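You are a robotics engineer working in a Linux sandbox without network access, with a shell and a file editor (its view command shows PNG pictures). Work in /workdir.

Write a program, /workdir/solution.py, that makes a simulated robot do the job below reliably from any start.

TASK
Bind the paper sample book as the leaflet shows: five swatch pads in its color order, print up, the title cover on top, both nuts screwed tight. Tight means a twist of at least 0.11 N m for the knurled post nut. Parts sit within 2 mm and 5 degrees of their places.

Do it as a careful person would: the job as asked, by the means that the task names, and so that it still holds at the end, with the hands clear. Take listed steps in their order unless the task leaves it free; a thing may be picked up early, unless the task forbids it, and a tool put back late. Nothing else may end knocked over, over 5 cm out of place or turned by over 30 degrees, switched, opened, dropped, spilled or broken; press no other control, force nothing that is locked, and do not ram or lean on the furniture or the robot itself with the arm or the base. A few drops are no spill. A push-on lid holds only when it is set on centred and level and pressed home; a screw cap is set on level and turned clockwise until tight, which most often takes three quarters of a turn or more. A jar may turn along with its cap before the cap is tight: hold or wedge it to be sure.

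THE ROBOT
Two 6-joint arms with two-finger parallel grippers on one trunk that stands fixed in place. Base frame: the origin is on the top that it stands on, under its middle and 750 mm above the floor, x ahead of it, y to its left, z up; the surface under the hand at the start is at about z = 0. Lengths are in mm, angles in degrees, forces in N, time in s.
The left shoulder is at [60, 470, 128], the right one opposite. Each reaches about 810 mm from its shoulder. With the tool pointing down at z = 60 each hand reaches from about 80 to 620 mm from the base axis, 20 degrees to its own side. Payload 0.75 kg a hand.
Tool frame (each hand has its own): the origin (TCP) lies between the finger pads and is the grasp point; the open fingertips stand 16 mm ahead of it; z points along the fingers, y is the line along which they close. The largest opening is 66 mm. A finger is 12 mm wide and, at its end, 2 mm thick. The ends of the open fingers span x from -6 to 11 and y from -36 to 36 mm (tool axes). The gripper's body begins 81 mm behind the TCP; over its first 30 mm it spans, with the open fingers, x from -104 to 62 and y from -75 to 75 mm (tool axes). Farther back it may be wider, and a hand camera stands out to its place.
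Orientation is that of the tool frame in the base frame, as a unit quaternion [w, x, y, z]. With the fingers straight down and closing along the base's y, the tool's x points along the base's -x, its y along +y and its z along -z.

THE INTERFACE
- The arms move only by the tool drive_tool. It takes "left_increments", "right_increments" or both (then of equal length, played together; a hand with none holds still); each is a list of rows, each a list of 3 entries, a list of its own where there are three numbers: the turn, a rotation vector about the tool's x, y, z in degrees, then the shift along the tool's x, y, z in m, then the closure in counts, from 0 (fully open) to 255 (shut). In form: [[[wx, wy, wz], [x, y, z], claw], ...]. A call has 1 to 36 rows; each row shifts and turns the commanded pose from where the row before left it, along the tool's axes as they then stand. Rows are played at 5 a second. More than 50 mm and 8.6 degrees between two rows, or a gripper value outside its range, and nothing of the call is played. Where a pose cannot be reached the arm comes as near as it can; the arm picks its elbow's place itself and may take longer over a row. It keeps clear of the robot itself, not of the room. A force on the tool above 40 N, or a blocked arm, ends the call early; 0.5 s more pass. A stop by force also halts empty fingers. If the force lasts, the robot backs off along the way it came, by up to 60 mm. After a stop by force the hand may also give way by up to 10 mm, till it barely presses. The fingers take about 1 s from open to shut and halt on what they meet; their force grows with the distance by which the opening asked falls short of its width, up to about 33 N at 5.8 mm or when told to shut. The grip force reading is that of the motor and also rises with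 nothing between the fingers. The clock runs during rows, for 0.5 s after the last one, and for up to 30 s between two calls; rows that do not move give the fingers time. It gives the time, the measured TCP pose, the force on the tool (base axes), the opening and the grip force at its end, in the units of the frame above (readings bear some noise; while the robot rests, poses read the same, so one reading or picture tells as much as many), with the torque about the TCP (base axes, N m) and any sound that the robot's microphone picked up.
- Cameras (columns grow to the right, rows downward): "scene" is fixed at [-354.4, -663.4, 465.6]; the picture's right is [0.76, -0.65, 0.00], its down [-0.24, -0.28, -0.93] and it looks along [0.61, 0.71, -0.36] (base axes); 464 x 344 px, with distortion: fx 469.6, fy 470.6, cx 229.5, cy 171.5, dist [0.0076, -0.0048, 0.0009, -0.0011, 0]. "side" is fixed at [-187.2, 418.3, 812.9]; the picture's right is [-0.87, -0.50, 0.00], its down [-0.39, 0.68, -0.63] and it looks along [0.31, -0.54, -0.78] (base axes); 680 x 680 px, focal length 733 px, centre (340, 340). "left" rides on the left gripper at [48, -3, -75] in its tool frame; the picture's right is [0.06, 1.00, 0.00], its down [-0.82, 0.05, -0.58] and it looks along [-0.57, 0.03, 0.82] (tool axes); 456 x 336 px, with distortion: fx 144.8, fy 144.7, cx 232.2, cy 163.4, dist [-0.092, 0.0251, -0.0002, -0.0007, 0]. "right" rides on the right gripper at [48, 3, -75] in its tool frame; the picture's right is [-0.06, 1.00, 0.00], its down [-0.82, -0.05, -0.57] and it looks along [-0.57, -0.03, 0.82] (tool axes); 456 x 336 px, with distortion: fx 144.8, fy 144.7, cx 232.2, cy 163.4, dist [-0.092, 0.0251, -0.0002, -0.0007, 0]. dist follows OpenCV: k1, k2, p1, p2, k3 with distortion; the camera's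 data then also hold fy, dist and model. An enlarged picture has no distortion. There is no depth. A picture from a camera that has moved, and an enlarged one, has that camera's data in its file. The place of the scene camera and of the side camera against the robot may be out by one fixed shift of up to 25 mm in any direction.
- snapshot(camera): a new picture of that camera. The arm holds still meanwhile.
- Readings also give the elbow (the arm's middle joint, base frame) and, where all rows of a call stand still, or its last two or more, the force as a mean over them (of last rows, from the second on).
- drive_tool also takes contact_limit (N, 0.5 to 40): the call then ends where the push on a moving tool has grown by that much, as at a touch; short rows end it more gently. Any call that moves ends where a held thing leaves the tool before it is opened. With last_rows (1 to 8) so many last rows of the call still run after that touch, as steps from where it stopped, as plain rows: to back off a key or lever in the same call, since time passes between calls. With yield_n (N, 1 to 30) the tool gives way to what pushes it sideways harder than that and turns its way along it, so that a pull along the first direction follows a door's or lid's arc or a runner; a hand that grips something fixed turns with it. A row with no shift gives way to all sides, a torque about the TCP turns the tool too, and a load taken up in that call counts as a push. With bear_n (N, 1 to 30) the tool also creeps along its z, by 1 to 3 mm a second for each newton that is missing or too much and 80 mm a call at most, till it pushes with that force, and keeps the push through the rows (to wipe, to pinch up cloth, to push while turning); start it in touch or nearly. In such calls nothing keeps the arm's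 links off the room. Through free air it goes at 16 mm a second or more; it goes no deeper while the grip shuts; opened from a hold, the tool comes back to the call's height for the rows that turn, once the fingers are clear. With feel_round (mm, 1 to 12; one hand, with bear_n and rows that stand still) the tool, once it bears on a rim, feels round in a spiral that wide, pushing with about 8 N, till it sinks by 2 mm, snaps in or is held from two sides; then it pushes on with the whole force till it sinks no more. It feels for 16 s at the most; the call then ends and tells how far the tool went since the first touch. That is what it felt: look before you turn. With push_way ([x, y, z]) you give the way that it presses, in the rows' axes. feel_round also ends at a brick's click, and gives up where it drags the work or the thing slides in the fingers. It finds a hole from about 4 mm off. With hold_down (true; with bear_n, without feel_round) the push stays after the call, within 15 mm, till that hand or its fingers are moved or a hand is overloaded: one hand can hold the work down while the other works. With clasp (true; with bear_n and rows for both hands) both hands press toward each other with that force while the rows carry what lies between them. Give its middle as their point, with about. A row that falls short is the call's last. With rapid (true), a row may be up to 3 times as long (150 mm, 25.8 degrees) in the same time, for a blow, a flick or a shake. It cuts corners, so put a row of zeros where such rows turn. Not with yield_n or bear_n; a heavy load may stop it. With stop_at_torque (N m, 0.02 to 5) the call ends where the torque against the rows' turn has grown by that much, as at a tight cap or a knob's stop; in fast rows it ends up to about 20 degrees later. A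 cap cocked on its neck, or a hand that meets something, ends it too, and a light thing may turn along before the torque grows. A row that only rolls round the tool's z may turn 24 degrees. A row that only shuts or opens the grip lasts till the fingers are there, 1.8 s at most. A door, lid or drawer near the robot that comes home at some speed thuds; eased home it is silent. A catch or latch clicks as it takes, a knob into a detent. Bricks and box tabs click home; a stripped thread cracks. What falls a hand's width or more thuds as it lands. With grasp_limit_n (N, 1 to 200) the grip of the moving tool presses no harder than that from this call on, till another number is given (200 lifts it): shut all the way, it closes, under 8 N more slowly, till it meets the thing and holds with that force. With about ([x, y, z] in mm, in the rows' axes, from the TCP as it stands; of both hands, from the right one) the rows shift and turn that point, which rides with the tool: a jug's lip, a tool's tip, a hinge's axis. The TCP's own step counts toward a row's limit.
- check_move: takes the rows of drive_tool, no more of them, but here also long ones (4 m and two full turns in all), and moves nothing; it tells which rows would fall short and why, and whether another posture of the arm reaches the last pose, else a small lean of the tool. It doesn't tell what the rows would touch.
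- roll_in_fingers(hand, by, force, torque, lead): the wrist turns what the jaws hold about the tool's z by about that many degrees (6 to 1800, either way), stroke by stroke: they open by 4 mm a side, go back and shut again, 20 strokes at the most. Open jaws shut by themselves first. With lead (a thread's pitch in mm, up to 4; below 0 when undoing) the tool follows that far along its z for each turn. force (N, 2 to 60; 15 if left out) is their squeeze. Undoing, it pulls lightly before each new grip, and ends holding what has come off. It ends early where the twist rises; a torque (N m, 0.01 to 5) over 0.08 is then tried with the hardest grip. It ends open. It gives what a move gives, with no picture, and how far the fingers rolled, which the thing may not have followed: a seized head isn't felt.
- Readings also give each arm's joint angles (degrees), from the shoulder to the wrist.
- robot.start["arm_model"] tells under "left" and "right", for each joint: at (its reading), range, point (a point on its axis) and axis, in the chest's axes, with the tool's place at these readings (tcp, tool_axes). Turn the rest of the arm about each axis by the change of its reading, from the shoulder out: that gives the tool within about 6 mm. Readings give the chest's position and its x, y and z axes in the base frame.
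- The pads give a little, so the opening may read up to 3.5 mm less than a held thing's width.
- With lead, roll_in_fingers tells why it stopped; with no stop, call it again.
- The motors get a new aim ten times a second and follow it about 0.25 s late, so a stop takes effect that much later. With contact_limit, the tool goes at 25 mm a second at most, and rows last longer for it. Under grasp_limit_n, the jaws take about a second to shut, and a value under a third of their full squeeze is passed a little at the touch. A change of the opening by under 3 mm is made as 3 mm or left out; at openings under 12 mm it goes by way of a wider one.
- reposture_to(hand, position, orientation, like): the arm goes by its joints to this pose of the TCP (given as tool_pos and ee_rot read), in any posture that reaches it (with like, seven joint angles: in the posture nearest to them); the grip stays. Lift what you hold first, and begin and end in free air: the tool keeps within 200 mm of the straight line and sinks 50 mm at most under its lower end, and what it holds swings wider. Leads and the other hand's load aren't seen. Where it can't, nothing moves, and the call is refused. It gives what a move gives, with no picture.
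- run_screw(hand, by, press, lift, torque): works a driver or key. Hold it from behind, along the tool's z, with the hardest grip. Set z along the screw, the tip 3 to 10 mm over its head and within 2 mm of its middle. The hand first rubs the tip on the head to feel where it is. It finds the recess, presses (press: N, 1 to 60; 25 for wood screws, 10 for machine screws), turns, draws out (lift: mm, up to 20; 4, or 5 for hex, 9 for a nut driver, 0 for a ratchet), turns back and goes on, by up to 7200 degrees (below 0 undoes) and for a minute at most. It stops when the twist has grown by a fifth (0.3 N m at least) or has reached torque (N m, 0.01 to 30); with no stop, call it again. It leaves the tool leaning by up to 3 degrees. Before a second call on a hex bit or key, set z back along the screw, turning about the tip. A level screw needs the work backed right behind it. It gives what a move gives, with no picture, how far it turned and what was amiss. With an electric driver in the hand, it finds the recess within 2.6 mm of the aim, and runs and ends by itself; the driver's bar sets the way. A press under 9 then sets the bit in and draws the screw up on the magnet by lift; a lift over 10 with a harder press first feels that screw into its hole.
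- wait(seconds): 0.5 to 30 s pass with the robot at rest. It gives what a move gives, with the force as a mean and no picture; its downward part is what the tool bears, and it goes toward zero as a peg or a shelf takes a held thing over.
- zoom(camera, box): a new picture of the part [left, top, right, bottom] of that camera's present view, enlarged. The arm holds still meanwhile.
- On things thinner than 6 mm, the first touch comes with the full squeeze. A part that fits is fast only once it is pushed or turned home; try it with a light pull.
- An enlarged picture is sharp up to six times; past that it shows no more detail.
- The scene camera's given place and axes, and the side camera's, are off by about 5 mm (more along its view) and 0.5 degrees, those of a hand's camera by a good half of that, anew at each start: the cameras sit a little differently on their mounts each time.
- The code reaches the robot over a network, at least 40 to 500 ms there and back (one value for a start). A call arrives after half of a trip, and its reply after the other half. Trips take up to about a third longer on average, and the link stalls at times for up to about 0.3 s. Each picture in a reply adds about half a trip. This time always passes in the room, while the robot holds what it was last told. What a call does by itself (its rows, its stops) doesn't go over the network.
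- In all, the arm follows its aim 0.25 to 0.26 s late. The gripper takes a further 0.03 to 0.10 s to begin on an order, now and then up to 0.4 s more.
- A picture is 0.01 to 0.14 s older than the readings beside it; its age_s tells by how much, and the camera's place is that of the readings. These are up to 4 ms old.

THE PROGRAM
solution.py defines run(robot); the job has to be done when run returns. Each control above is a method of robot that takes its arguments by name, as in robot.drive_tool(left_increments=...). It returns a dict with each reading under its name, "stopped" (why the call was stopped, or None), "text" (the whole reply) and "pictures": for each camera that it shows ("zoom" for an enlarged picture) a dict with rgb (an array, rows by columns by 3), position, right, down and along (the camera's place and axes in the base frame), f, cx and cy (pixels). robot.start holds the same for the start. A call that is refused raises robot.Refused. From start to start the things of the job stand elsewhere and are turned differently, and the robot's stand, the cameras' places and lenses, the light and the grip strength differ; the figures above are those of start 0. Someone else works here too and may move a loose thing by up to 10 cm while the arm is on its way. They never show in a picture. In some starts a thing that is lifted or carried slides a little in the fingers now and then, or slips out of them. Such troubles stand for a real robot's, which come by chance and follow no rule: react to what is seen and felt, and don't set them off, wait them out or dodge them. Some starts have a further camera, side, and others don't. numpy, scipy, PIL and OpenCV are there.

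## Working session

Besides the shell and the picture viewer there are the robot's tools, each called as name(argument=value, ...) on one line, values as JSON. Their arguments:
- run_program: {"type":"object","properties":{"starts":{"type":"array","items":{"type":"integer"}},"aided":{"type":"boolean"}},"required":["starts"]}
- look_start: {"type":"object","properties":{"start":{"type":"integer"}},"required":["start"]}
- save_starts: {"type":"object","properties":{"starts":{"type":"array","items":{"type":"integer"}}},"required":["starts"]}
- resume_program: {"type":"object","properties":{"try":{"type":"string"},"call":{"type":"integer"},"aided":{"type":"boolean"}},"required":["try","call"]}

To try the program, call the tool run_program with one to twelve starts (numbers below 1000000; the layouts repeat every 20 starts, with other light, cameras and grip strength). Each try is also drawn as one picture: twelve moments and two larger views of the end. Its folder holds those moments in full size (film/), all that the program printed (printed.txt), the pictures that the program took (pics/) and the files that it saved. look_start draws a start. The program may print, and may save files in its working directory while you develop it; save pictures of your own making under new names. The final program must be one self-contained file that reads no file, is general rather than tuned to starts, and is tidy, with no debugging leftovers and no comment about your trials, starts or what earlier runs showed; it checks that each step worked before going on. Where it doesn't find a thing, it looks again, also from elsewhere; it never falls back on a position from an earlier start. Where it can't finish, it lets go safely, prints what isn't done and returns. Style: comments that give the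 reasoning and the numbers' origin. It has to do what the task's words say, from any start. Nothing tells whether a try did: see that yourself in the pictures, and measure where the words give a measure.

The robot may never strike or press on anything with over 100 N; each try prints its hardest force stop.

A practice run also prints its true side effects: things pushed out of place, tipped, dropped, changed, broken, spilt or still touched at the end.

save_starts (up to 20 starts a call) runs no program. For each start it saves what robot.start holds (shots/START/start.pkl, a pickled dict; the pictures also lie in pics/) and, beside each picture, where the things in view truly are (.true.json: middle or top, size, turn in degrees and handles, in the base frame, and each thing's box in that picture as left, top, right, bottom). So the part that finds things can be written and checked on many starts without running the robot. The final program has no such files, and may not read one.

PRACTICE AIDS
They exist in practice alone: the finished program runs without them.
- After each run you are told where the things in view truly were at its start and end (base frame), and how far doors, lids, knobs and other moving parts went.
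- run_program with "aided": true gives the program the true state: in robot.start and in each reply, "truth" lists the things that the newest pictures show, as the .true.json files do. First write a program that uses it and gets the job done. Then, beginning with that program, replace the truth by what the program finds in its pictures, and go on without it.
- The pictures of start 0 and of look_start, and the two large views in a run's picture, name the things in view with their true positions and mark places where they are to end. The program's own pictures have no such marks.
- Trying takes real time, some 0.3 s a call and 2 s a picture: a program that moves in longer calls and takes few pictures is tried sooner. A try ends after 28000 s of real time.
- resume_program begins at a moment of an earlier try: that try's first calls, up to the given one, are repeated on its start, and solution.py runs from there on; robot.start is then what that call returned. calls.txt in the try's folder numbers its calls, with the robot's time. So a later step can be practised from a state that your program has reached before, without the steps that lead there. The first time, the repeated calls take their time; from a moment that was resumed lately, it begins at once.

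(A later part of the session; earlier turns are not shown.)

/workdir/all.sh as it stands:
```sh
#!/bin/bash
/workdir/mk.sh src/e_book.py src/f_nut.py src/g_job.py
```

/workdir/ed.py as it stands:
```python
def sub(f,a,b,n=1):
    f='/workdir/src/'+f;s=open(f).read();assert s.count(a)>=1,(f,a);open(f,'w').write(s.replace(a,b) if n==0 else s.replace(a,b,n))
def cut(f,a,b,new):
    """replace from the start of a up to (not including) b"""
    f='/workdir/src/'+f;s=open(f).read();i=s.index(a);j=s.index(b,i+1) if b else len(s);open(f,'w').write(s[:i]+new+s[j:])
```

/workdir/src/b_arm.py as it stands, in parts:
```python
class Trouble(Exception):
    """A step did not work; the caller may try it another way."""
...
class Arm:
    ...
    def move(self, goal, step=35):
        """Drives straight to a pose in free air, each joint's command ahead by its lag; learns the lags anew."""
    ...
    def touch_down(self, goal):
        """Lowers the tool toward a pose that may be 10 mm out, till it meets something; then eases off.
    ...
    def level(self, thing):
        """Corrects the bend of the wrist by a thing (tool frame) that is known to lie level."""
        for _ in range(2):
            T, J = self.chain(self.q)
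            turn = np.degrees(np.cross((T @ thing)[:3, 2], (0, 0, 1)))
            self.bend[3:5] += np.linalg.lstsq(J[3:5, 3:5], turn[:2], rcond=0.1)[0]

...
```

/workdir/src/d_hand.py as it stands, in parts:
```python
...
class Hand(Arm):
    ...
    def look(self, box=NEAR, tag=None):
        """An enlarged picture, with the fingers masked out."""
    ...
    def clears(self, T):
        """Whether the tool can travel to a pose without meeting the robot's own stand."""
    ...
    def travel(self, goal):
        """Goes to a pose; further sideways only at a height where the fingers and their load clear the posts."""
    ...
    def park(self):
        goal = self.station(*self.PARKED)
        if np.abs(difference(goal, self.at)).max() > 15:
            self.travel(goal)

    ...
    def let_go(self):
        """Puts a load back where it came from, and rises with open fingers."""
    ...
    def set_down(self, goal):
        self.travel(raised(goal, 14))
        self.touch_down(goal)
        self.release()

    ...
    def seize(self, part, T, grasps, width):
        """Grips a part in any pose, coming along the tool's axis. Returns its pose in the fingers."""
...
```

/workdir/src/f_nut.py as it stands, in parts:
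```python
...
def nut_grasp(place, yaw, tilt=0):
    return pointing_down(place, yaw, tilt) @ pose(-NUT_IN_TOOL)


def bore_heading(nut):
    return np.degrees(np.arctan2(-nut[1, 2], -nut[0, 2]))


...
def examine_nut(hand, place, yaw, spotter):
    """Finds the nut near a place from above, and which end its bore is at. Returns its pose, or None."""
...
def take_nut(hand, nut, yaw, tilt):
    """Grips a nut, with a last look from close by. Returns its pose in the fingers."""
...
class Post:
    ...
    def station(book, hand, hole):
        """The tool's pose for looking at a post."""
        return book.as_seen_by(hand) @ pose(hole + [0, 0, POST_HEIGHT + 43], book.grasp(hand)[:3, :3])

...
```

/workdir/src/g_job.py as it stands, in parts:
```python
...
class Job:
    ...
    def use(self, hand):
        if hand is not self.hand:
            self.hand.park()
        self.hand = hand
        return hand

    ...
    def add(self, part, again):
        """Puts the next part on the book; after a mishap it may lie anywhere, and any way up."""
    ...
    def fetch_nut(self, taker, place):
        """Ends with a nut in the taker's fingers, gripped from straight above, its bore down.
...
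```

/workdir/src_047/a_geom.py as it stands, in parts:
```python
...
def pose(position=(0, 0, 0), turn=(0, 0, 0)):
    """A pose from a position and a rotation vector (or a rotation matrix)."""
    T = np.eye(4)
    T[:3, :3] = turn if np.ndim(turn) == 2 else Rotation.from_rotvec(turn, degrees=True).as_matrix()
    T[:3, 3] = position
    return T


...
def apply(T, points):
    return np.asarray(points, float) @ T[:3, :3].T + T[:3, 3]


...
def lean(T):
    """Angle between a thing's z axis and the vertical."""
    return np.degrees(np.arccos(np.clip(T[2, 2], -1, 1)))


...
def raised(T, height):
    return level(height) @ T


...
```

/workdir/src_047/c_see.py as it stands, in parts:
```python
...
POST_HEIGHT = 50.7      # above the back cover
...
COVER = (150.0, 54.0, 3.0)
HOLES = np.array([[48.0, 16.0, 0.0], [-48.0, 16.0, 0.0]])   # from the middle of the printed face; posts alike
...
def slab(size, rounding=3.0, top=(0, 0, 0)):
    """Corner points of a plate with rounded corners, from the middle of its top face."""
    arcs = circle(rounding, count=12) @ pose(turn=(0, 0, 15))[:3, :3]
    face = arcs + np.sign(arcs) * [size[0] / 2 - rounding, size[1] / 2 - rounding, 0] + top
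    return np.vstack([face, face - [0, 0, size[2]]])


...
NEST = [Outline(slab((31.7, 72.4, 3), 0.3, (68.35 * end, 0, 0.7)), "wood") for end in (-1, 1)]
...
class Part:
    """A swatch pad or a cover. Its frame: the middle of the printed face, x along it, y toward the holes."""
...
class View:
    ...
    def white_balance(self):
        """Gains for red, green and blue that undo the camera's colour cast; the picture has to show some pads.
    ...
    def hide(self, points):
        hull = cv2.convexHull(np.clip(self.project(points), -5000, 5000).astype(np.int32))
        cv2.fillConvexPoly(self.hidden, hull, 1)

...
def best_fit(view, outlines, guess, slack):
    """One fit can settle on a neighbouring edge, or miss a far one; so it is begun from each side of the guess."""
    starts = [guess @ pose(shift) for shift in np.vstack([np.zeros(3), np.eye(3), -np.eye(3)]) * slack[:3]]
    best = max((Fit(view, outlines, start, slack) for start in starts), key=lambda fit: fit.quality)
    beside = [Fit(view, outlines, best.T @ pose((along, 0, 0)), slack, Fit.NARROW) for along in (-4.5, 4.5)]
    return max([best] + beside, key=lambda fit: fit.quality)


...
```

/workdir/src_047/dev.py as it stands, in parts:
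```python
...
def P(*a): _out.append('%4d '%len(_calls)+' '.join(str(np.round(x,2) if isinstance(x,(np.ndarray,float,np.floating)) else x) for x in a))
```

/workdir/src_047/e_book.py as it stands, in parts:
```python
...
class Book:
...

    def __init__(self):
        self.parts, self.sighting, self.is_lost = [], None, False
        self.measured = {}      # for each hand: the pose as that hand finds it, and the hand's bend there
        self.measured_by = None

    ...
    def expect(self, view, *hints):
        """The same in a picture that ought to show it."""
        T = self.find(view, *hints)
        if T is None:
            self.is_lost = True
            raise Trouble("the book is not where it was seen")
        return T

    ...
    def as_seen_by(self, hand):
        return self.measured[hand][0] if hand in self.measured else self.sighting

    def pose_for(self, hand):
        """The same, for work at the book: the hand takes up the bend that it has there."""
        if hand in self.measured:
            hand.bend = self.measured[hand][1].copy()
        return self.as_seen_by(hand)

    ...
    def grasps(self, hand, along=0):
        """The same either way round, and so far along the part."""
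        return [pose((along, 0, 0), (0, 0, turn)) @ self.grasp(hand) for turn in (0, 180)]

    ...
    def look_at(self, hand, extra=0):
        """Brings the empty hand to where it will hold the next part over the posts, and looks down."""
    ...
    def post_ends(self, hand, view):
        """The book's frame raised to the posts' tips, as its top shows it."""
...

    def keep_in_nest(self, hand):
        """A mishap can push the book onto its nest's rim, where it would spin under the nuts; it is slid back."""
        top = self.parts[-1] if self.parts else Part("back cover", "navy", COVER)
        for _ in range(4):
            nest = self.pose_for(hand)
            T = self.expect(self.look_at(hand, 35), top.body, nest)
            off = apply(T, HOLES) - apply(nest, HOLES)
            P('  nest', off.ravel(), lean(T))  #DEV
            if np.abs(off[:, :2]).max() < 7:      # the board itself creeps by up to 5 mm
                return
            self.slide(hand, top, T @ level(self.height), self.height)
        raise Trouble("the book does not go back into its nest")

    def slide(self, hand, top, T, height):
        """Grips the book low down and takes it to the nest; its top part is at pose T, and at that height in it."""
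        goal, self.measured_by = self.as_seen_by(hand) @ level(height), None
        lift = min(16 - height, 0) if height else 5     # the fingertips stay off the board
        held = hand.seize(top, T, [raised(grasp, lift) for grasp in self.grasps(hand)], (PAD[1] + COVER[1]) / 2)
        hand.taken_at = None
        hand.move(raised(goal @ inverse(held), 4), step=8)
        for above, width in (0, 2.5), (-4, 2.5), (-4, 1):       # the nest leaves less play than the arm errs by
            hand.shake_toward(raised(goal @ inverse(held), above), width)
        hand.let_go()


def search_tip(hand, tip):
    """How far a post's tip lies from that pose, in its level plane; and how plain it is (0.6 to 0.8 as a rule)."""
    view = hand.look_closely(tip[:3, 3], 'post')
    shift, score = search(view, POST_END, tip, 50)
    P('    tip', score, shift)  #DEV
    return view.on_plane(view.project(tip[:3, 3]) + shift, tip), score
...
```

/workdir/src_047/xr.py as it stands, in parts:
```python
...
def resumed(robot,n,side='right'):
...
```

View /workdir/v/s6.jpg

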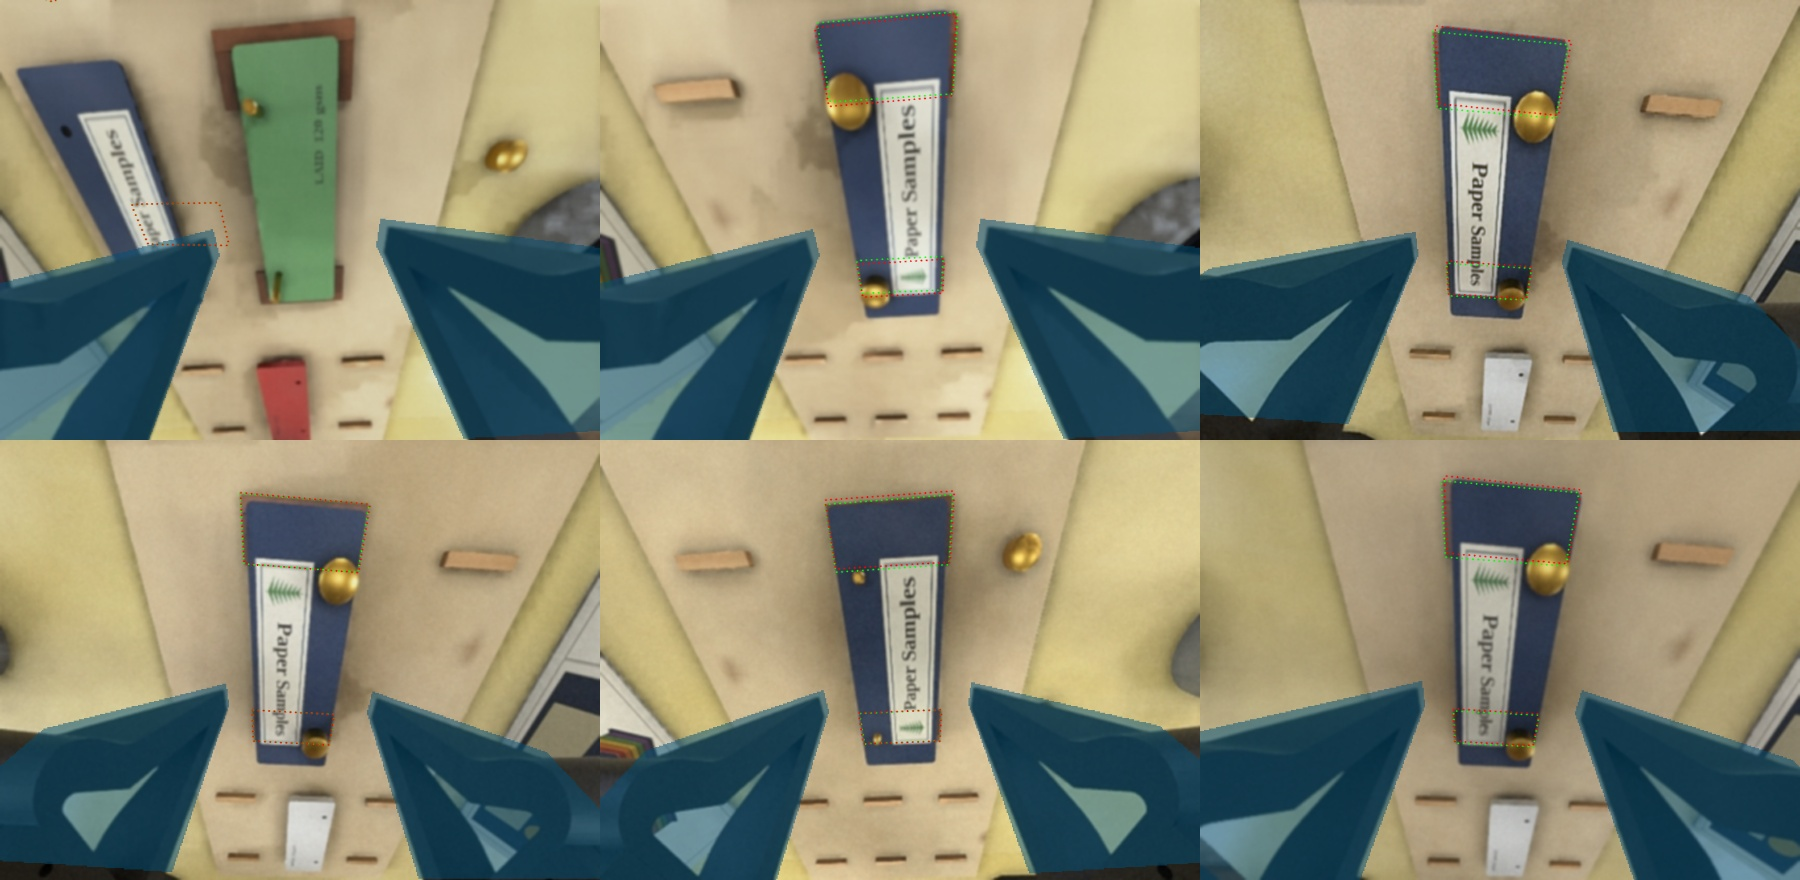

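```bash
cd /workdir && sed -n 27,42p src/c_see.py; python3 - <<'E'
from ed import *
cut('e_book.py','    def keep_in_nest','    def slide(self','''    def keep_in_nest(self, hand):
        """A mishap can push the book onto its nest's rim, where it would spin under the nuts; it is slid back."""
        top = self.parts[-1] if self.parts else Part("back cover", "navy", COVER)

        def off(nest):
            P('  nest', (apply(T, HOLES) - apply(nest, HOLES)).ravel(), lean(T))  #DEV
            return np.abs(apply(T, HOLES) - apply(nest, HOLES))[:, :2].max()

        for _ in range(4):
            nest = self.pose_for(hand)
            T = self.expect(self.look_at(hand, 35), top.body, nest)
            if off(nest) < 7 or off(self.find_nest(hand, top, T)) < 5:
                return
            self.slide(hand, top, T @ level(self.height), self.height)
        raise Trouble("the book does not go back into its nest")

    def find_nest(self, hand, top, T):
        """The loose board creeps under the work, so the nest is measured anew against the book, which is at pose T."""
        nest = self.pose_for(hand)
        hand.travel(hand.at @ pose((75, 0, 0)))     # from straight above the stack hides it
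        view = hand.look(tag='nest')
        stack = best_fit(view, top.body, T @ level(self.height), self.SLACK)
        view.hide(apply(stack.T, slab(np.add(COVER, (2, 2, self.height)))))
        fit = best_fit(view, NEST, nest, [7, 7, 3, 0.5, 0.5, 0.5])
        P('  find nest', stack.share, fit.share, (fit.T - nest)[:3, 3], (stack.T - T)[:3, 3])  #DEV
        if min(stack.share, fit.share) > 0.6:
            self.measured[hand] = pose((fit.T - nest + T - stack.T)[:3, 3] * [1, 1, 0]) @ nest, hand.bend.copy()
        return self.as_seen_by(hand)

''')
E
cat > src/y1.py <<'E'

def true(robot):
    r=robot.snapshot(camera='side');P('TRUE',[(t['name'][:5],t['centre'],t['yaw'],t['tilt']) for t in r['truth'] if t['name'][:4] in('back','samp','titl') and 'centre' in t])
def run(robot):
    job=resumed(robot,716);book=job.book
    for h in job.hands:
        job.use(h);h.travel(h.station(*h.PARKED));h.gains=h.look().white_balance()
        book.look_at(h);true(robot)
        T,b=book.measured[h];T=book.post_ends(h,h.look())@level(-POST_HEIGHT);b=h.bend.copy()
        for d in (-4,8),(8,0),(0,-10):
            P('CREEP',h.hand,d)
            book.measured[h]=pose((*d,0))@T,b
            book.keep_in_nest(h);P('   now',(book.measured[h][0]-T)[:3,3])
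        for d in ((10,0),(0,-12)) if h.side<0 else ((-9,0),(3,-12)):
            P('PUSH',h.hand,d)
            book.measured[h]=pose((*d,0))@T,b
            book.slide(h,book.parts[-1],T@level(book.height),book.height);true(robot)
            book.measured[h]=T,b
            try: book.keep_in_nest(h)
            except Trouble as e: P('TROUBLE',e)
            P('   now',(book.measured[h][0]-T)[:3,3]);true(robot)
            T=book.measured[h][0]
    h.let_go();h.park()
E
./mk.sh src/e_book.py src/f_nut.py src/g_job.py src/xr.py src/y1.py
```

```text
def circle(radius, centre=(0, 0, 0), count=24):
    a = np.arange(count) * 2 * np.pi / count
    return np.c_[radius * np.cos(a), radius * np.sin(a), np.zeros(count)] + centre


def slab(size, rounding=3.0, top=(0, 0, 0)):
    """Corner points of a plate with rounded corners, from the middle of its top face."""
    arcs = circle(rounding, count=12) @ pose(turn=(0, 0, 15))[:3, :3]
    face = arcs + np.sign(arcs) * [size[0] / 2 - rounding, size[1] / 2 - rounding, 0] + top
    return np.vstack([face, face - [0, 0, size[2]]])


def rod(radius, bottom, top):
    return np.vstack([circle(radius, bottom, 48), circle(radius, top, 48)])
```

resume_program(try="047_start716", call=631, aided=true)

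```text
start 716: the program ran to its end; ended at 1355 s after 155 calls; force stops 0; side effects: none; picture: runs/053_start716/film.png
truly, at the start (base frame, mm): purple swatch pad middle [322.0, 190.0, 24.0], turned -87.0 degrees; green swatch pad middle [152.0, 181.0, 24.0], turned -87.0 degrees; yellow swatch pad middle [178.0, -269.0, 24.0], turned -87.0 degrees; orange swatch pad middle [348.0, -259.0, 24.0], turned 93.0 degrees; red swatch pad middle [237.0, 186.0, 24.0], turned 93.0 degrees; title cover middle [335.0, -34.0, 21.0], turned -87.0 degrees; knurled post nut middle [86.0, -61.0, 7.0], turned -136.0 degrees; knurled post nut middle [112.0, -157.0, 9.0], turned 100.0 degrees; white swatch pad middle [263.0, -264.0, 24.0], turned -87.0 degrees; sample book board middle [250.0, -39.0, 10.0], turned -87.0 degrees; back cover middle [225.0, -40.0, 38.0], turned -87.0 degrees; leaflet middle [532.0, 89.0, 133.0], turned -87.0 degrees
truly, at the end (base frame, mm): purple swatch pad middle [246.0, -83.0, 18.0], turned -87.0 degrees; green swatch pad middle [245.0, -83.0, 26.0], turned -87.0 degrees; yellow swatch pad middle [245.0, -82.0, 34.0], turned -87.0 degrees; orange swatch pad middle [245.0, -82.0, 42.0], turned -87.0 degrees; red swatch pad middle [245.0, -82.0, 50.0], turned -87.0 degrees; title cover middle [245.0, -82.0, 56.0], turned -87.0 degrees; knurled post nut middle [258.0, -34.0, 64.0], turned 136.0 degrees; knurled post nut middle [79.0, -79.0, 9.0], turned 164.0 degrees; white swatch pad middle [283.0, -303.0, 24.0], turned -87.0 degrees; back cover middle [245.0, -82.0, 38.0], turned -87.0 degrees; sample book board middle [271.0, -80.0, 10.0], turned -86.0 degrees; leaflet middle [532.0, 89.0, 133.0], turned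 -87.0 degrees; tied bouquet middle [513.0, 622.0, 221.0], turned -90.0 degrees
```

```bash
cd /workdir && cp solution_clean_ctx9.py solution.py; R=$(ls -d runs/* | tail -1); echo $R; grep -v -E "touch|hover|track|nut at|centred|  roll|    in |    find" $R/trace.txt | cut -c1-200
```

```text
runs/053_start716
  15 TRUE [('title', [228.0, -48.0, 56.0], -87.0, 0), ('back ', [229.0, -48.0, 38.0], -88.0, 0), ('sampl', [254.0, -47.0, 10.0], -87.0, 0)]
  17   top 0.92
  17 CREEP right (-4, 8)
  21   nest [ 4.23 -7.29  1.13  4.08 -7.31  0.16] 0.68
  25   find nest 0.84 0.97 [ 3.97 -7.74 -0.89] [-1.63 -0.81 43.8 ]
  25   nest [-1.37 -0.37  1.13 -1.52 -0.38  0.16] 0.68
  25    now [1.6  1.07 0.  ]
  25 CREEP right (8, 0)
  29   nest [-7.99  0.5   0.29 -7.95  0.5   0.47] 0.43
  33   find nest 0.81 0.89 [-8.09 -1.02  0.55] [-1.36 -1.66 43.76]
  33   nest [-1.26 -0.15  0.29 -1.22 -0.15  0.47] 0.43
  33    now [1.27 0.65 0.  ]
  33 CREEP right (0, -10)
  37   nest [-0.54 10.62  0.53 -0.46 10.62  0.37] 0.16
  41   find nest 0.86 1.0 [-0.36  9.27  0.56] [-1.09 -1.63 44.09]
  41   nest [-1.27 -0.29  0.53 -1.19 -0.28  0.37] 0.16
  41    now [0.72 0.91 0.  ]
  41 PUSH right (10, 0)
  46   seize 0.9 [-0.63  0.06  0.22  0.28 -0.85 -0.03]
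  51   grip 49.4 22.4
  58 TRUE [('title', [243.0, -49.0, 58.0], -89.0, 5), ('back ', [242.0, -50.0, 40.0], -89.0, 4), ('sampl', [270.0, -48.0, 10.0], -87.0, 0)]
  62   nest [11.23 -2.03  1.41 12.73 -1.94  2.43] 3.34
  66   find nest 0.88 1.0 [16.21 -1.65  0.94] [ 1.23 -0.77 43.96]
  66   nest [-3.76 -1.16  1.41 -2.25 -1.06  2.43] 3.34
  66    now [14.98 -0.87  0.  ]
  67 TRUE [('title', [243.0, -49.0, 58.0], -89.0, 5), ('back ', [242.0, -50.0, 40.0], -89.0, 4), ('sampl', [270.0, -48.0, 10.0], -87.0, 0)]
  67 PUSH right (0, -12)
  72   seize 0.89 [-1.04 -0.41  2.33 -0.38  3.52 -0.92]
  77   grip 49.4 21.7
  84 TRUE [('title', [246.0, -64.0, 56.0], -88.0, 0), ('back ', [246.0, -64.0, 38.0], -88.0, 0), ('sampl', [271.0, -63.0, 10.0], -87.0, 0)]
  88   nest [  3.38 -14.84   0.47   3.62 -14.83   0.15] 0.23
  92   find nest 0.87 0.91 [  2.64 -15.81   0.43] [-1.39 -0.97 44.38]
  92   nest [-0.65  0.    0.47 -0.41  0.02  0.15] 0.23
  92    now [  4.03 -14.85   0.  ]
  93 TRUE [('title', [246.0, -64.0, 56.0], -88.0, 0), ('back ', [246.0, -64.0, 38.0], -88.0, 0), ('sampl', [271.0, -63.0, 10.0], -87.0, 0)]
 108 TRUE [('title', [246.0, -64.0, 56.0], -88.0, 0), ('back ', [246.0, -64.0, 38.0], -88.0, 0), ('sampl', [271.0, -63.0, 10.0], -87.0, 0)]
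 110   top 0.99
 110 CREEP left (-4, 8)
 114   nest [ 3.91 -7.81  0.03  4.14 -7.8  -0.33] 0.26
 118   find nest 0.93 1.0 [ 3.64 -9.66  0.84] [ 0.04 -0.17 43.92]
 118   nest [ 0.31  1.68  0.03  0.54  1.69 -0.33] 0.26
 118    now [-0.4  -1.49  0.  ]
 118 CREEP left (8, 0)
 122   nest [-7.99  0.   -0.15 -7.9   0.01  0.24] 0.26
 126   find nest 0.88 0.81 [-8.63 -2.24 -0.82] [-0.41 -0.51 42.9 ]
 126   nest [ 0.22  1.73 -0.15  0.31  1.73  0.24] 0.26
 126    now [-0.22 -1.72  0.  ]
 126 CREEP left (0, -10)
 130   nest [ 0.15 10.24 -0.28  0.31 10.25 -0.29] 0.03
 134   find nest 0.92 0.97 [-0.29  8.08 -0.75] [-0.25 -0.69 43.36]
 134   nest [ 0.18  1.47 -0.28  0.35  1.48 -0.29] 0.03
 134    now [-0.03 -1.23  0.  ]
 134 PUSH left (-9, 0)
 139   seize 0.98 [ 0.27  0.5   0.04 -0.28  0.22 -0.01]
 144   grip 49.3 24.2
 151 TRUE [('title', [238.0, -62.0, 56.0], -87.0, 0), ('back ', [239.0, -63.0, 38.0], -87.0, 0), ('sampl', [265.0, -62.0, 10.0], -87.0, 0)]
 155   nest [-7.21  1.66 -0.14 -7.9   1.62 -0.24] 0.06
 159   find nest 0.97 1.0 [-6.74 -0.83 -0.54] [-0.49 -0.36 43.37]
 159   nest [-0.96  2.12 -0.14 -1.65  2.09 -0.24] 0.06
 159    now [-6.25 -0.47  0.  ]
 160 TRUE [('title', [238.0, -62.0, 56.0], -87.0, 0), ('back ', [239.0, -63.0, 38.0], -87.0, 0), ('sampl', [265.0, -62.0, 10.0], -87.0, 0)]
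 160 PUSH left (3, -12)
 165   seize 0.96 [-1.02  2.26 -0.13 -0.16  0.07  0.55]
 170   grip 49.4 24.0
 177 TRUE [('title', [245.0, -82.0, 56.0], -87.0, 0), ('back ', [245.0, -82.0, 38.0], -87.0, 0), ('sampl', [271.0, -80.0, 10.0], -86.0, 0)]
 181   nest [  6.21 -17.16  -0.37   4.9  -17.23   0.25] 0.37
 185   find nest 0.87 0.91 [  4.99 -17.95  -0.93] [-0.32 -0.42 42.83]
 185   nest [ 0.9   0.38 -0.37 -0.42  0.3   0.25] 0.37
 185    now [  5.31 -17.54   0.  ]
 186 TRUE [('title', [245.0, -82.0, 56.0], -87.0, 0), ('back ', [245.0, -82.0, 38.0], -87.0, 0), ('sampl', [271.0, -80.0, 10.0], -86.0, 0)]
```

```bash
cd /workdir && cat > src/y1.py <<'E'

def true(robot):
    r=robot.snapshot(camera='side');P('TRUE',[(t['name'][:5],t['centre'],t['yaw'],t['tilt']) for t in r['truth'] if t['name'][:4] in('back','samp','knur') and 'centre' in t])
def run(robot):
    job=resumed(robot,716);book=job.book
    for h in job.hands:
        job.use(h);h.travel(h.station(*h.PARKED));h.gains=h.look().white_balance()
        book.look_at(h);true(robot)
        T=book.post_ends(h,h.look())@level(-POST_HEIGHT);b=h.bend.copy();book.measured[h]=T,b
        for d in ((12,0),(0,-14)) if h.side<0 else ((-4,-12),):
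            P('PUSH',h.hand,d)
            T=book.measured[h][0]
            h.seize(book.parts[-1],T@level(book.height),[raised(g,16-book.height) for g in book.grasps(h)],52);h.taken_at=None
            A=h.at;h.move(raised(A,16));h.move(pose((*d,16))@A);h.touch_down(pose((*d,3))@A);h.let_go();true(robot)
            try: book.keep_in_nest(h)
            except Trouble as e: P('TROUBLE',e)
            P('   now',(book.measured[h][0]-T)[:3,3]);true(robot)
    h=job.use(job.hands[0]);place=np.array([75,-70,9.])
    for new in ((64,-42),(78,10)):
      try:
        nut=examine_nut(h,place,job.across,job.loose_nuts);place=nut[:3,3]
        toward=np.degrees(np.arctan2(-place[1],-place[0]))
        yaw=min(bore_heading(nut)+np.arange(-315,400,90),key=lambda y:abs((y-toward+180)%360-180))
        P('DIAG',bore_heading(nut),toward,yaw,h.clears(nut_grasp(place,yaw,15)))
        if not h.clears(nut_grasp(place,yaw,15)): yaw=toward
        take_nut(h,nut,yaw,15);true(robot)
        place=np.array([*new,place[2]]);g=nut_grasp(place,np.degrees(np.arctan2(-place[1],-place[0])),15)
        P('PUT',h.clears(g));h.set_down(g);h.let_go();true(robot)
      except Trouble as e: P('TROUBLE',e);h.let_go()
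    job.fetch_nut(job.hands[1],place);true(robot)
    job.hand.let_go();job.hand.park()
E
./mk.sh src/e_book.py src/f_nut.py src/g_job.py src/xr.py src/y1.py
```

```text
(no output)
```

resume_program(try="047_start716", call=631, aided=true)

```text
start 716: the program ran to its end; ended at 1717 s after 389 calls; force stops 0; side effects: none; picture: runs/054_start716/film.png
truly, at the start (base frame, mm): purple swatch pad middle [322.0, 190.0, 24.0], turned -87.0 degrees; green swatch pad middle [152.0, 181.0, 24.0], turned -87.0 degrees; yellow swatch pad middle [178.0, -269.0, 24.0], turned -87.0 degrees; orange swatch pad middle [348.0, -259.0, 24.0], turned 93.0 degrees; red swatch pad middle [237.0, 186.0, 24.0], turned 93.0 degrees; title cover middle [335.0, -34.0, 21.0], turned -87.0 degrees; knurled post nut middle [86.0, -61.0, 7.0], turned -136.0 degrees; knurled post nut middle [112.0, -157.0, 9.0], turned 100.0 degrees; white swatch pad middle [263.0, -264.0, 24.0], turned -87.0 degrees; sample book board middle [250.0, -39.0, 10.0], turned -87.0 degrees; back cover middle [225.0, -40.0, 38.0], turned -87.0 degrees; leaflet middle [532.0, 89.0, 133.0], turned -87.0 degrees
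truly, at the end (base frame, mm): purple swatch pad middle [231.0, -50.0, 18.0], turned -87.0 degrees; green swatch pad middle [231.0, -50.0, 26.0], turned -86.0 degrees; yellow swatch pad middle [231.0, -49.0, 34.0], turned -87.0 degrees; orange swatch pad middle [230.0, -49.0, 42.0], turned -87.0 degrees; red swatch pad middle [230.0, -49.0, 50.0], turned -87.0 degrees; title cover middle [230.0, -49.0, 56.0], turned -86.0 degrees; knurled post nut middle [243.0, 0.0, 64.0], turned 134.0 degrees; knurled post nut middle [150.0, 186.0, 19.0], turned -19.0 degrees; white swatch pad middle [268.0, -272.0, 24.0], turned -87.0 degrees; back cover middle [230.0, -49.0, 38.0], turned -87.0 degrees; sample book board middle [255.0, -49.0, 10.0], turned -87.0 degrees; leaflet middle [532.0, 89.0, 133.0], turned -87.0 degrees; tied bouquet middle [513.0, 622.0, 221.0], turned -90.0 degrees; glass jar middle [497.0, 615.0, 79.0], turned -90.0 degrees
```

```bash
cd /workdir && cp solution_clean_ctx9.py solution.py; R=$(ls -d runs/* | tail -1); echo $R; grep -v -E "touch|hover|track|nut at|centred|  roll|    in |    find|nutfit|spot" $R/trace.txt | cut -c1-220
```

```text
runs/054_start716
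  15 TRUE [('knurl', [243.0, 1.0, 64.0], 132.0, 0), ('knurl', [79.0, -79.0, 9.0], 164.0, 90), ('back ', [229.0, -48.0, 38.0], -88.0, 0), ('sampl', [254.0, -47.0, 10.0], -87.0, 0)]
  17   top 0.93
  17 PUSH right (12, 0)
  21   seize 0.92 [-0.74 -0.16  0.07  0.16 -0.81 -0.04]
  26   grip 49.3 23.9
  39 TRUE [('knurl', [255.0, 3.0, 68.0], 132.0, 0), ('knurl', [79.0, -79.0, 9.0], 164.0, 90), ('back ', [241.0, -46.0, 42.0], -88.0, 0), ('sampl', [254.0, -47.0, 10.0], -87.0, 0)]
  43   nest [12.57  2.71  4.49 12.63  2.71  4.43] 0.26
  47   find nest 0.9 0.93 [-0.4  -0.68  0.94] [-1.17 -1.08 43.93]
  47   nest [11.8   2.31  4.49 11.86  2.31  4.43] 0.26
  52   seize 0.91 [ 0.25 -0.71 -0.1   0.15 -0.31 -0.04]
  57   grip 49.3 23.8
  67   nest [ 0.54  4.31  1.2  -0.69  4.17  3.81] 1.63
  67    now [0.77 0.4  0.  ]
  68 TRUE [('knurl', [243.0, 3.0, 68.0], 133.0, 2), ('knurl', [79.0, -79.0, 9.0], 164.0, 90), ('back ', [229.0, -45.0, 40.0], -87.0, 2), ('sampl', [254.0, -47.0, 10.0], -87.0, 0)]
  68 PUSH right (0, -14)
  72   seize 0.92 [-0.53  2.2   2.35  1.7  -0.12  0.8 ]
  77   grip 49.3 23.0
  90 TRUE [('knurl', [242.0, -7.0, 65.0], 134.0, 2), ('knurl', [79.0, -79.0, 9.0], 164.0, 90), ('back ', [229.0, -56.0, 40.0], -86.0, 2), ('sampl', [254.0, -47.0, 10.0], -87.0, 0)]
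  94   nest [ 0.67 -8.54  3.71 -1.34 -8.75  0.82] 1.72
  98   find nest 0.89 0.92 [-0.63 -0.86  0.79] [-1.16  0.23 44.13]
  98   nest [ 0.15 -7.46  3.71 -1.86 -7.67  0.82] 1.72
 103   seize 0.91 [-0.13 -0.66 -0.31  0.24 -0.21 -0.03]
 108   grip 49.4 22.3
 118   nest [ 0.66  2.41  0.57 -0.23  2.34  0.14] 0.47
 118    now [ 0.52 -1.08  0.  ]
 119 TRUE [('knurl', [243.0, 2.0, 64.0], 133.0, 0), ('knurl', [79.0, -79.0, 9.0], 164.0, 90), ('back ', [230.0, -47.0, 38.0], -87.0, 0), ('sampl', [254.0, -46.0, 10.0], -87.0, 0)]
 133 TRUE [('knurl', [243.0, 2.0, 64.0], 133.0, 0), ('knurl', [79.0, -79.0, 9.0], 164.0, 90), ('back ', [230.0, -47.0, 38.0], -87.0, 0), ('sampl', [254.0, -46.0, 10.0], -87.0, 0)]
 135   top 0.98
 135 PUSH left (-4, -12)
 139   seize 0.97 [ 0.09  0.41  0.02 -0.    0.37  0.08]
 144   grip 49.4 23.2
 156 TRUE [('knurl', [238.0, -11.0, 68.0], 134.0, 0), ('knurl', [79.0, -79.0, 9.0], 164.0, 90), ('back ', [225.0, -59.0, 42.0], -87.0, 0), ('sampl', [254.0, -46.0, 10.0], -87.0, 0)]
 160   nest [ -5.18 -12.62   3.58  -5.47 -12.64   3.57] 0.29
 164   find nest 0.89 1.0 [-0.99 -1.29 -0.65] [ 0.11  0.12 43.55]
 164   nest [ -4.08 -11.21   3.58  -4.38 -11.23   3.57] 0.29
 169   seize 0.97 [0.44 0.21 0.5  0.1  0.16 0.06]
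 174   grip 49.3 23.5
 184   nest [ 1.51 -0.47 -0.16  0.88 -0.51  0.71] 0.52
 184    now [-1.1  -1.41  0.  ]
 185 TRUE [('knurl', [243.0, 0.0, 64.0], 134.0, 0), ('knurl', [79.0, -79.0, 9.0], 164.0, 90), ('back ', [230.0, -49.0, 38.0], -87.0, 0), ('sampl', [255.0, -49.0, 10.0], -87.0, 0)]
 205     bore 1.0 0.28
 206 DIAG -104.2 136.08 120.8 True
 221   near [ 2.12 -1.92  3.46]
 227   grip 19.4 31.3
 229 TRUE [('knurl', [243.0, 0.0, 64.0], 134.0, 0), ('knurl', [83.0, -81.0, 106.0], 160.0, 89), ('back ', [230.0, -49.0, 38.0], -87.0, 0), ('sampl', [255.0, -49.0, 10.0], -87.0, 0)]
 230 PUT True
 244 TRUE [('knurl', [243.0, 0.0, 64.0], 134.0, 0), ('knurl', [66.0, -49.0, 9.0], -177.0, 87), ('back ', [230.0, -49.0, 38.0], -87.0, 0), ('sampl', [255.0, -49.0, 10.0], -87.0, 0)]
 264     bore 1.0 0.32
 265 DIAG -84.12 146.53 -219.12 True
 279   near [ 2.38 -2.25  2.82]
 283   grip 19.4 31.1
 285 TRUE [('knurl', [243.0, 0.0, 64.0], 134.0, 0), ('knurl', [69.0, -51.0, 110.0], -177.0, 87), ('back ', [230.0, -49.0, 38.0], -87.0, 0), ('sampl', [255.0, -49.0, 10.0], -87.0, 0)]
 286 PUT True
 302 TRUE [('knurl', [243.0, 0.0, 64.0], 134.0, 0), ('knurl', [82.0, 3.0, 9.0], -132.0, 87), ('back ', [230.0, -49.0, 38.0], -87.0, 0), ('sampl', [255.0, -49.0, 10.0], -87.0, 0)]
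 325     bore 1.0 0.34
 325   nut [87.45  9.2   5.58] [-0.77  0.64  0.06] left
 343   near [-0.33  0.11  4.91]
 347   grip 16.6 31.2
 377     bore 1.0 0.35
 377   nut [151.77 182.66  18.41] [ 0.06 -1.    0.05] left
 388   near [0.57 0.26 5.54]
 394   grip 16.6 31.2
 412     bore 0.2 0.95
 412   nut [153.36 194.21  18.96] [0. 0. 1.] left
 425   near [-0.73 -1.17 -0.6 ]
 429   grip 15.8 30.8
 431 TRUE [('knurl', [243.0, 0.0, 64.0], 134.0, 0), ('knurl', [149.0, 185.0, 110.0], -20.0, 1), ('back ', [230.0, -49.0, 38.0], -87.0, 0), ('sampl', [255.0, -49.0, 10.0], -87.0, 0)]
```

```bash
cd /workdir && python3 - <<'E'
from ed import *
sub('e_book.py','''        for _ in range(4):
            nest = self.pose_for(hand)
            T = self.expect(self.look_at(hand, 35), top.body, nest)
            if off(nest) < 7 or off(self.find_nest(hand, top, T)) < 5:
''','''        for creep in (2.5, 0, 0, 0):
            nest = self.pose_for(hand)
            T = self.expect(self.look_at(hand, 35), top.body, nest)
            if off(nest) < self.PLAY + creep or off(self.find_nest(hand, top, T)) < self.PLAY:
''')
sub('e_book.py','''next

    def __init__(self):''','''next
    PLAY = 3.5                      # 1.5 mm in its nest, and 2 mm for the measuring

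    def __init__(self):''')
E
python3 final.py && wc -l solution.py && awk 'length>120' solution.py; diff solution_clean_ctx9.py solution.py; cp solution.py solution_clean_ctx10.py; python3 -m pyflakes solution.py 2>&1 | head
```

```text
1762 lines; longest 120 ; over 120: 0
1762 solution.py
191,199d190
<     def clears(self, T):
<         """Whether the tool can come down to a pose without meeting the robot's own stand."""
<         above, there = self.joints_for(raised(T, 90)), self.joints_for(raised(T, -8))
<         if above is None or there is None:
<             return False
<         path = [*np.linspace(self.q, above, 4), there]
<         rows = [self.row(start, end) for start, end in zip(path, path[1:])]
<         return "fall short" not in self.robot.check_move(**{self.hand + "_increments": rows})["text"]
< 
207c198
<             if self.reply["stopped"]:
---
>             if self.reply["stopped"] or "out of reach" in self.reply["text"]:
209c200
<                 return self.reply["stopped"]
---
>                 return self.reply["stopped"] or "it fell short"
809a801
>     OFF_STAND = 80                  # up to this angle of the first joint the gripper can turn beside the robot's stand
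871a864,875
>     def off_stand(self, q):
>         return np.r_[min(q[0], self.OFF_STAND), q[1:]]
> 
>     def clears(self, T):
>         """Whether the tool can travel to a pose without meeting the robot's own stand."""
>         above, there = self.joints_for(raised(T, self.CLEAR - T[2, 3])), self.joints_for(raised(T, -8))
>         if above is None or there is None:
>             return False
>         path = [self.q, *np.linspace(self.off_stand(self.q), self.off_stand(above), 4), above, there]
>         rows = [self.row(start, end) for start, end in zip(path, path[1:])]
>         return "fall short" not in self.robot.check_move(**{self.hand + "_increments": rows})["text"]
> 
874,876c878,880
<         here = self.at
<         way = difference(goal, here)
<         if np.linalg.norm(way[:2]) > 12 or np.linalg.norm(way[3:]) > 10:
---
>         way = difference(goal, self.at)
>         far, turned = np.linalg.norm(way[:2]) > 12, np.linalg.norm(way[3:]) > 10
>         if far or turned:
877a882,885
>             above = self.within_reach(raised(goal, max(self.CLEAR - goal[2, 3], 0)))
>             for q in self.q, self.joints_for(above):
>                 if turned and q is not None and q[0] > self.OFF_STAND + 1:
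>                     self.move(self.forward(self.off_stand(q)))
879,880c887,888
<                 self.move(self.within_reach(raised(goal, self.CLEAR - goal[2, 3])))
<         self.move(goal, step=35 if self.at[2, 3] > 150 or np.linalg.norm(way[:2]) > 12 else 15)
---
>                 self.move(above)
>         self.move(goal, step=35 if far or self.at[2, 3] > 150 else 15)
1024a1033
>     PLAY = 3.5                      # 1.5 mm in its nest, and 2 mm for the measuring
1225c1234,1238
<         for _ in range(4):
---
> 
>         def off(nest):
>             return np.abs(apply(T, HOLES) - apply(nest, HOLES))[:, :2].max()
> 
>         for creep in (2.5, 0, 0, 0):
1228,1229c1241
<             off = apply(T, HOLES) - apply(nest, HOLES)
<             if np.abs(off[:, :2]).max() < 7:      # the board itself creeps by up to 5 mm
---
>             if off(nest) < self.PLAY + creep or off(self.find_nest(hand, top, T)) < self.PLAY:
1233a1246,1257
>     def find_nest(self, hand, top, T):
>         """The loose board creeps under the work, so the nest is measured anew against the book, which is at pose T."""
>         nest = self.pose_for(hand)
>         hand.travel(hand.at @ pose((75, 0, 0)))     # from straight above the stack hides it
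>         view = hand.look()
>         stack = best_fit(view, top.body, T @ level(self.height), self.SLACK)
>         view.hide(apply(stack.T, slab(np.add(COVER, (2, 2, self.height)))))
>         fit = best_fit(view, NEST, nest, [7, 7, 3, 0.5, 0.5, 0.5])
>         if min(stack.share, fit.share) > 0.6:
>             self.measured[hand] = pose((fit.T - nest + T - stack.T)[:3, 3] * [1, 1, 0]) @ nest, hand.bend.copy()
>         return self.as_seen_by(hand)
> 
1274a1299,1303
> def over_nut(hand, place, yaw, end_on):
>     """The tool's pose for looking at a nut; from 20 mm further back along its axis a lying one shows an end."""
>     return hand.within_reach(pointing_down(place + (0, 0, 80), yaw) @ pose((20 * end_on, 0, 0)))
> 
> 
1279,1280c1308
<         # A lying nut is looked at along its axis, from 20 mm further back, so that one end shows.
<         hand.travel(hand.within_reach(pointing_down(place + (0, 0, 80), yaw) @ pose((20 * end_on, 0, 0))))
---
>         hand.travel(over_nut(hand, place, yaw, end_on))
1295c1323,1326
<         if end_on or not is_lying(nut):
---
>         place = nut[:3, 3]
>         ends = bore_heading(nut) + np.array([0, 180]) if is_lying(nut) and not end_on else ()
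>         yaw, end_on = next((yaw for yaw in ends if hand.clears(over_nut(hand, place, yaw, True))), None), True
>         if yaw is None:
1297,1298d1327
<         place, end_on = nut[:3, 3], True
<         yaw = bore_heading(nut) + 180 * (not hand.clears(nut_grasp(place, bore_heading(nut))))
1303c1332
<     """Grips a nut by its knurl, with a last look from close by. Returns its pose in the fingers."""
---
>     """Grips a nut, with a last look from close by. Returns its pose in the fingers."""
1313c1342
<     hand.shut_on("nut", 2 * NUT_RADIUS, hand.HARDEST)
---
>     hand.shut_on("nut", 16.5, hand.HARDEST)     # it is 18 mm across and 14 mm long
1685,1687c1714,1718
<                 # Close to the robot's stand only a leaning or turned gripper has room.
<                 yaws = (bore, bore + 180) if is_lying(nut) else self.across + np.array([0, -30, 30])
<                 grips = [(yaw, tilt) for tilt in (0, 15) for yaw in yaws]
---
>                 # Close to the robot's stand only a turned or leaning gripper has room, the most with its camera
>                 # toward the stand. A lying nut may then have to be taken by its ends.
>                 yaws = bore + np.array([0, 180, 90, -90]) if is_lying(nut) else self.across + np.array([0, -30, 30])
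>                 toward_stand = np.degrees(np.arctan2(-place[1], -place[0]))
>                 grips = [(yaw, tilt) for tilt in (0, 15) for yaw in yaws] + [(toward_stand, 15)]
python3.13: No module named pyflakes
```

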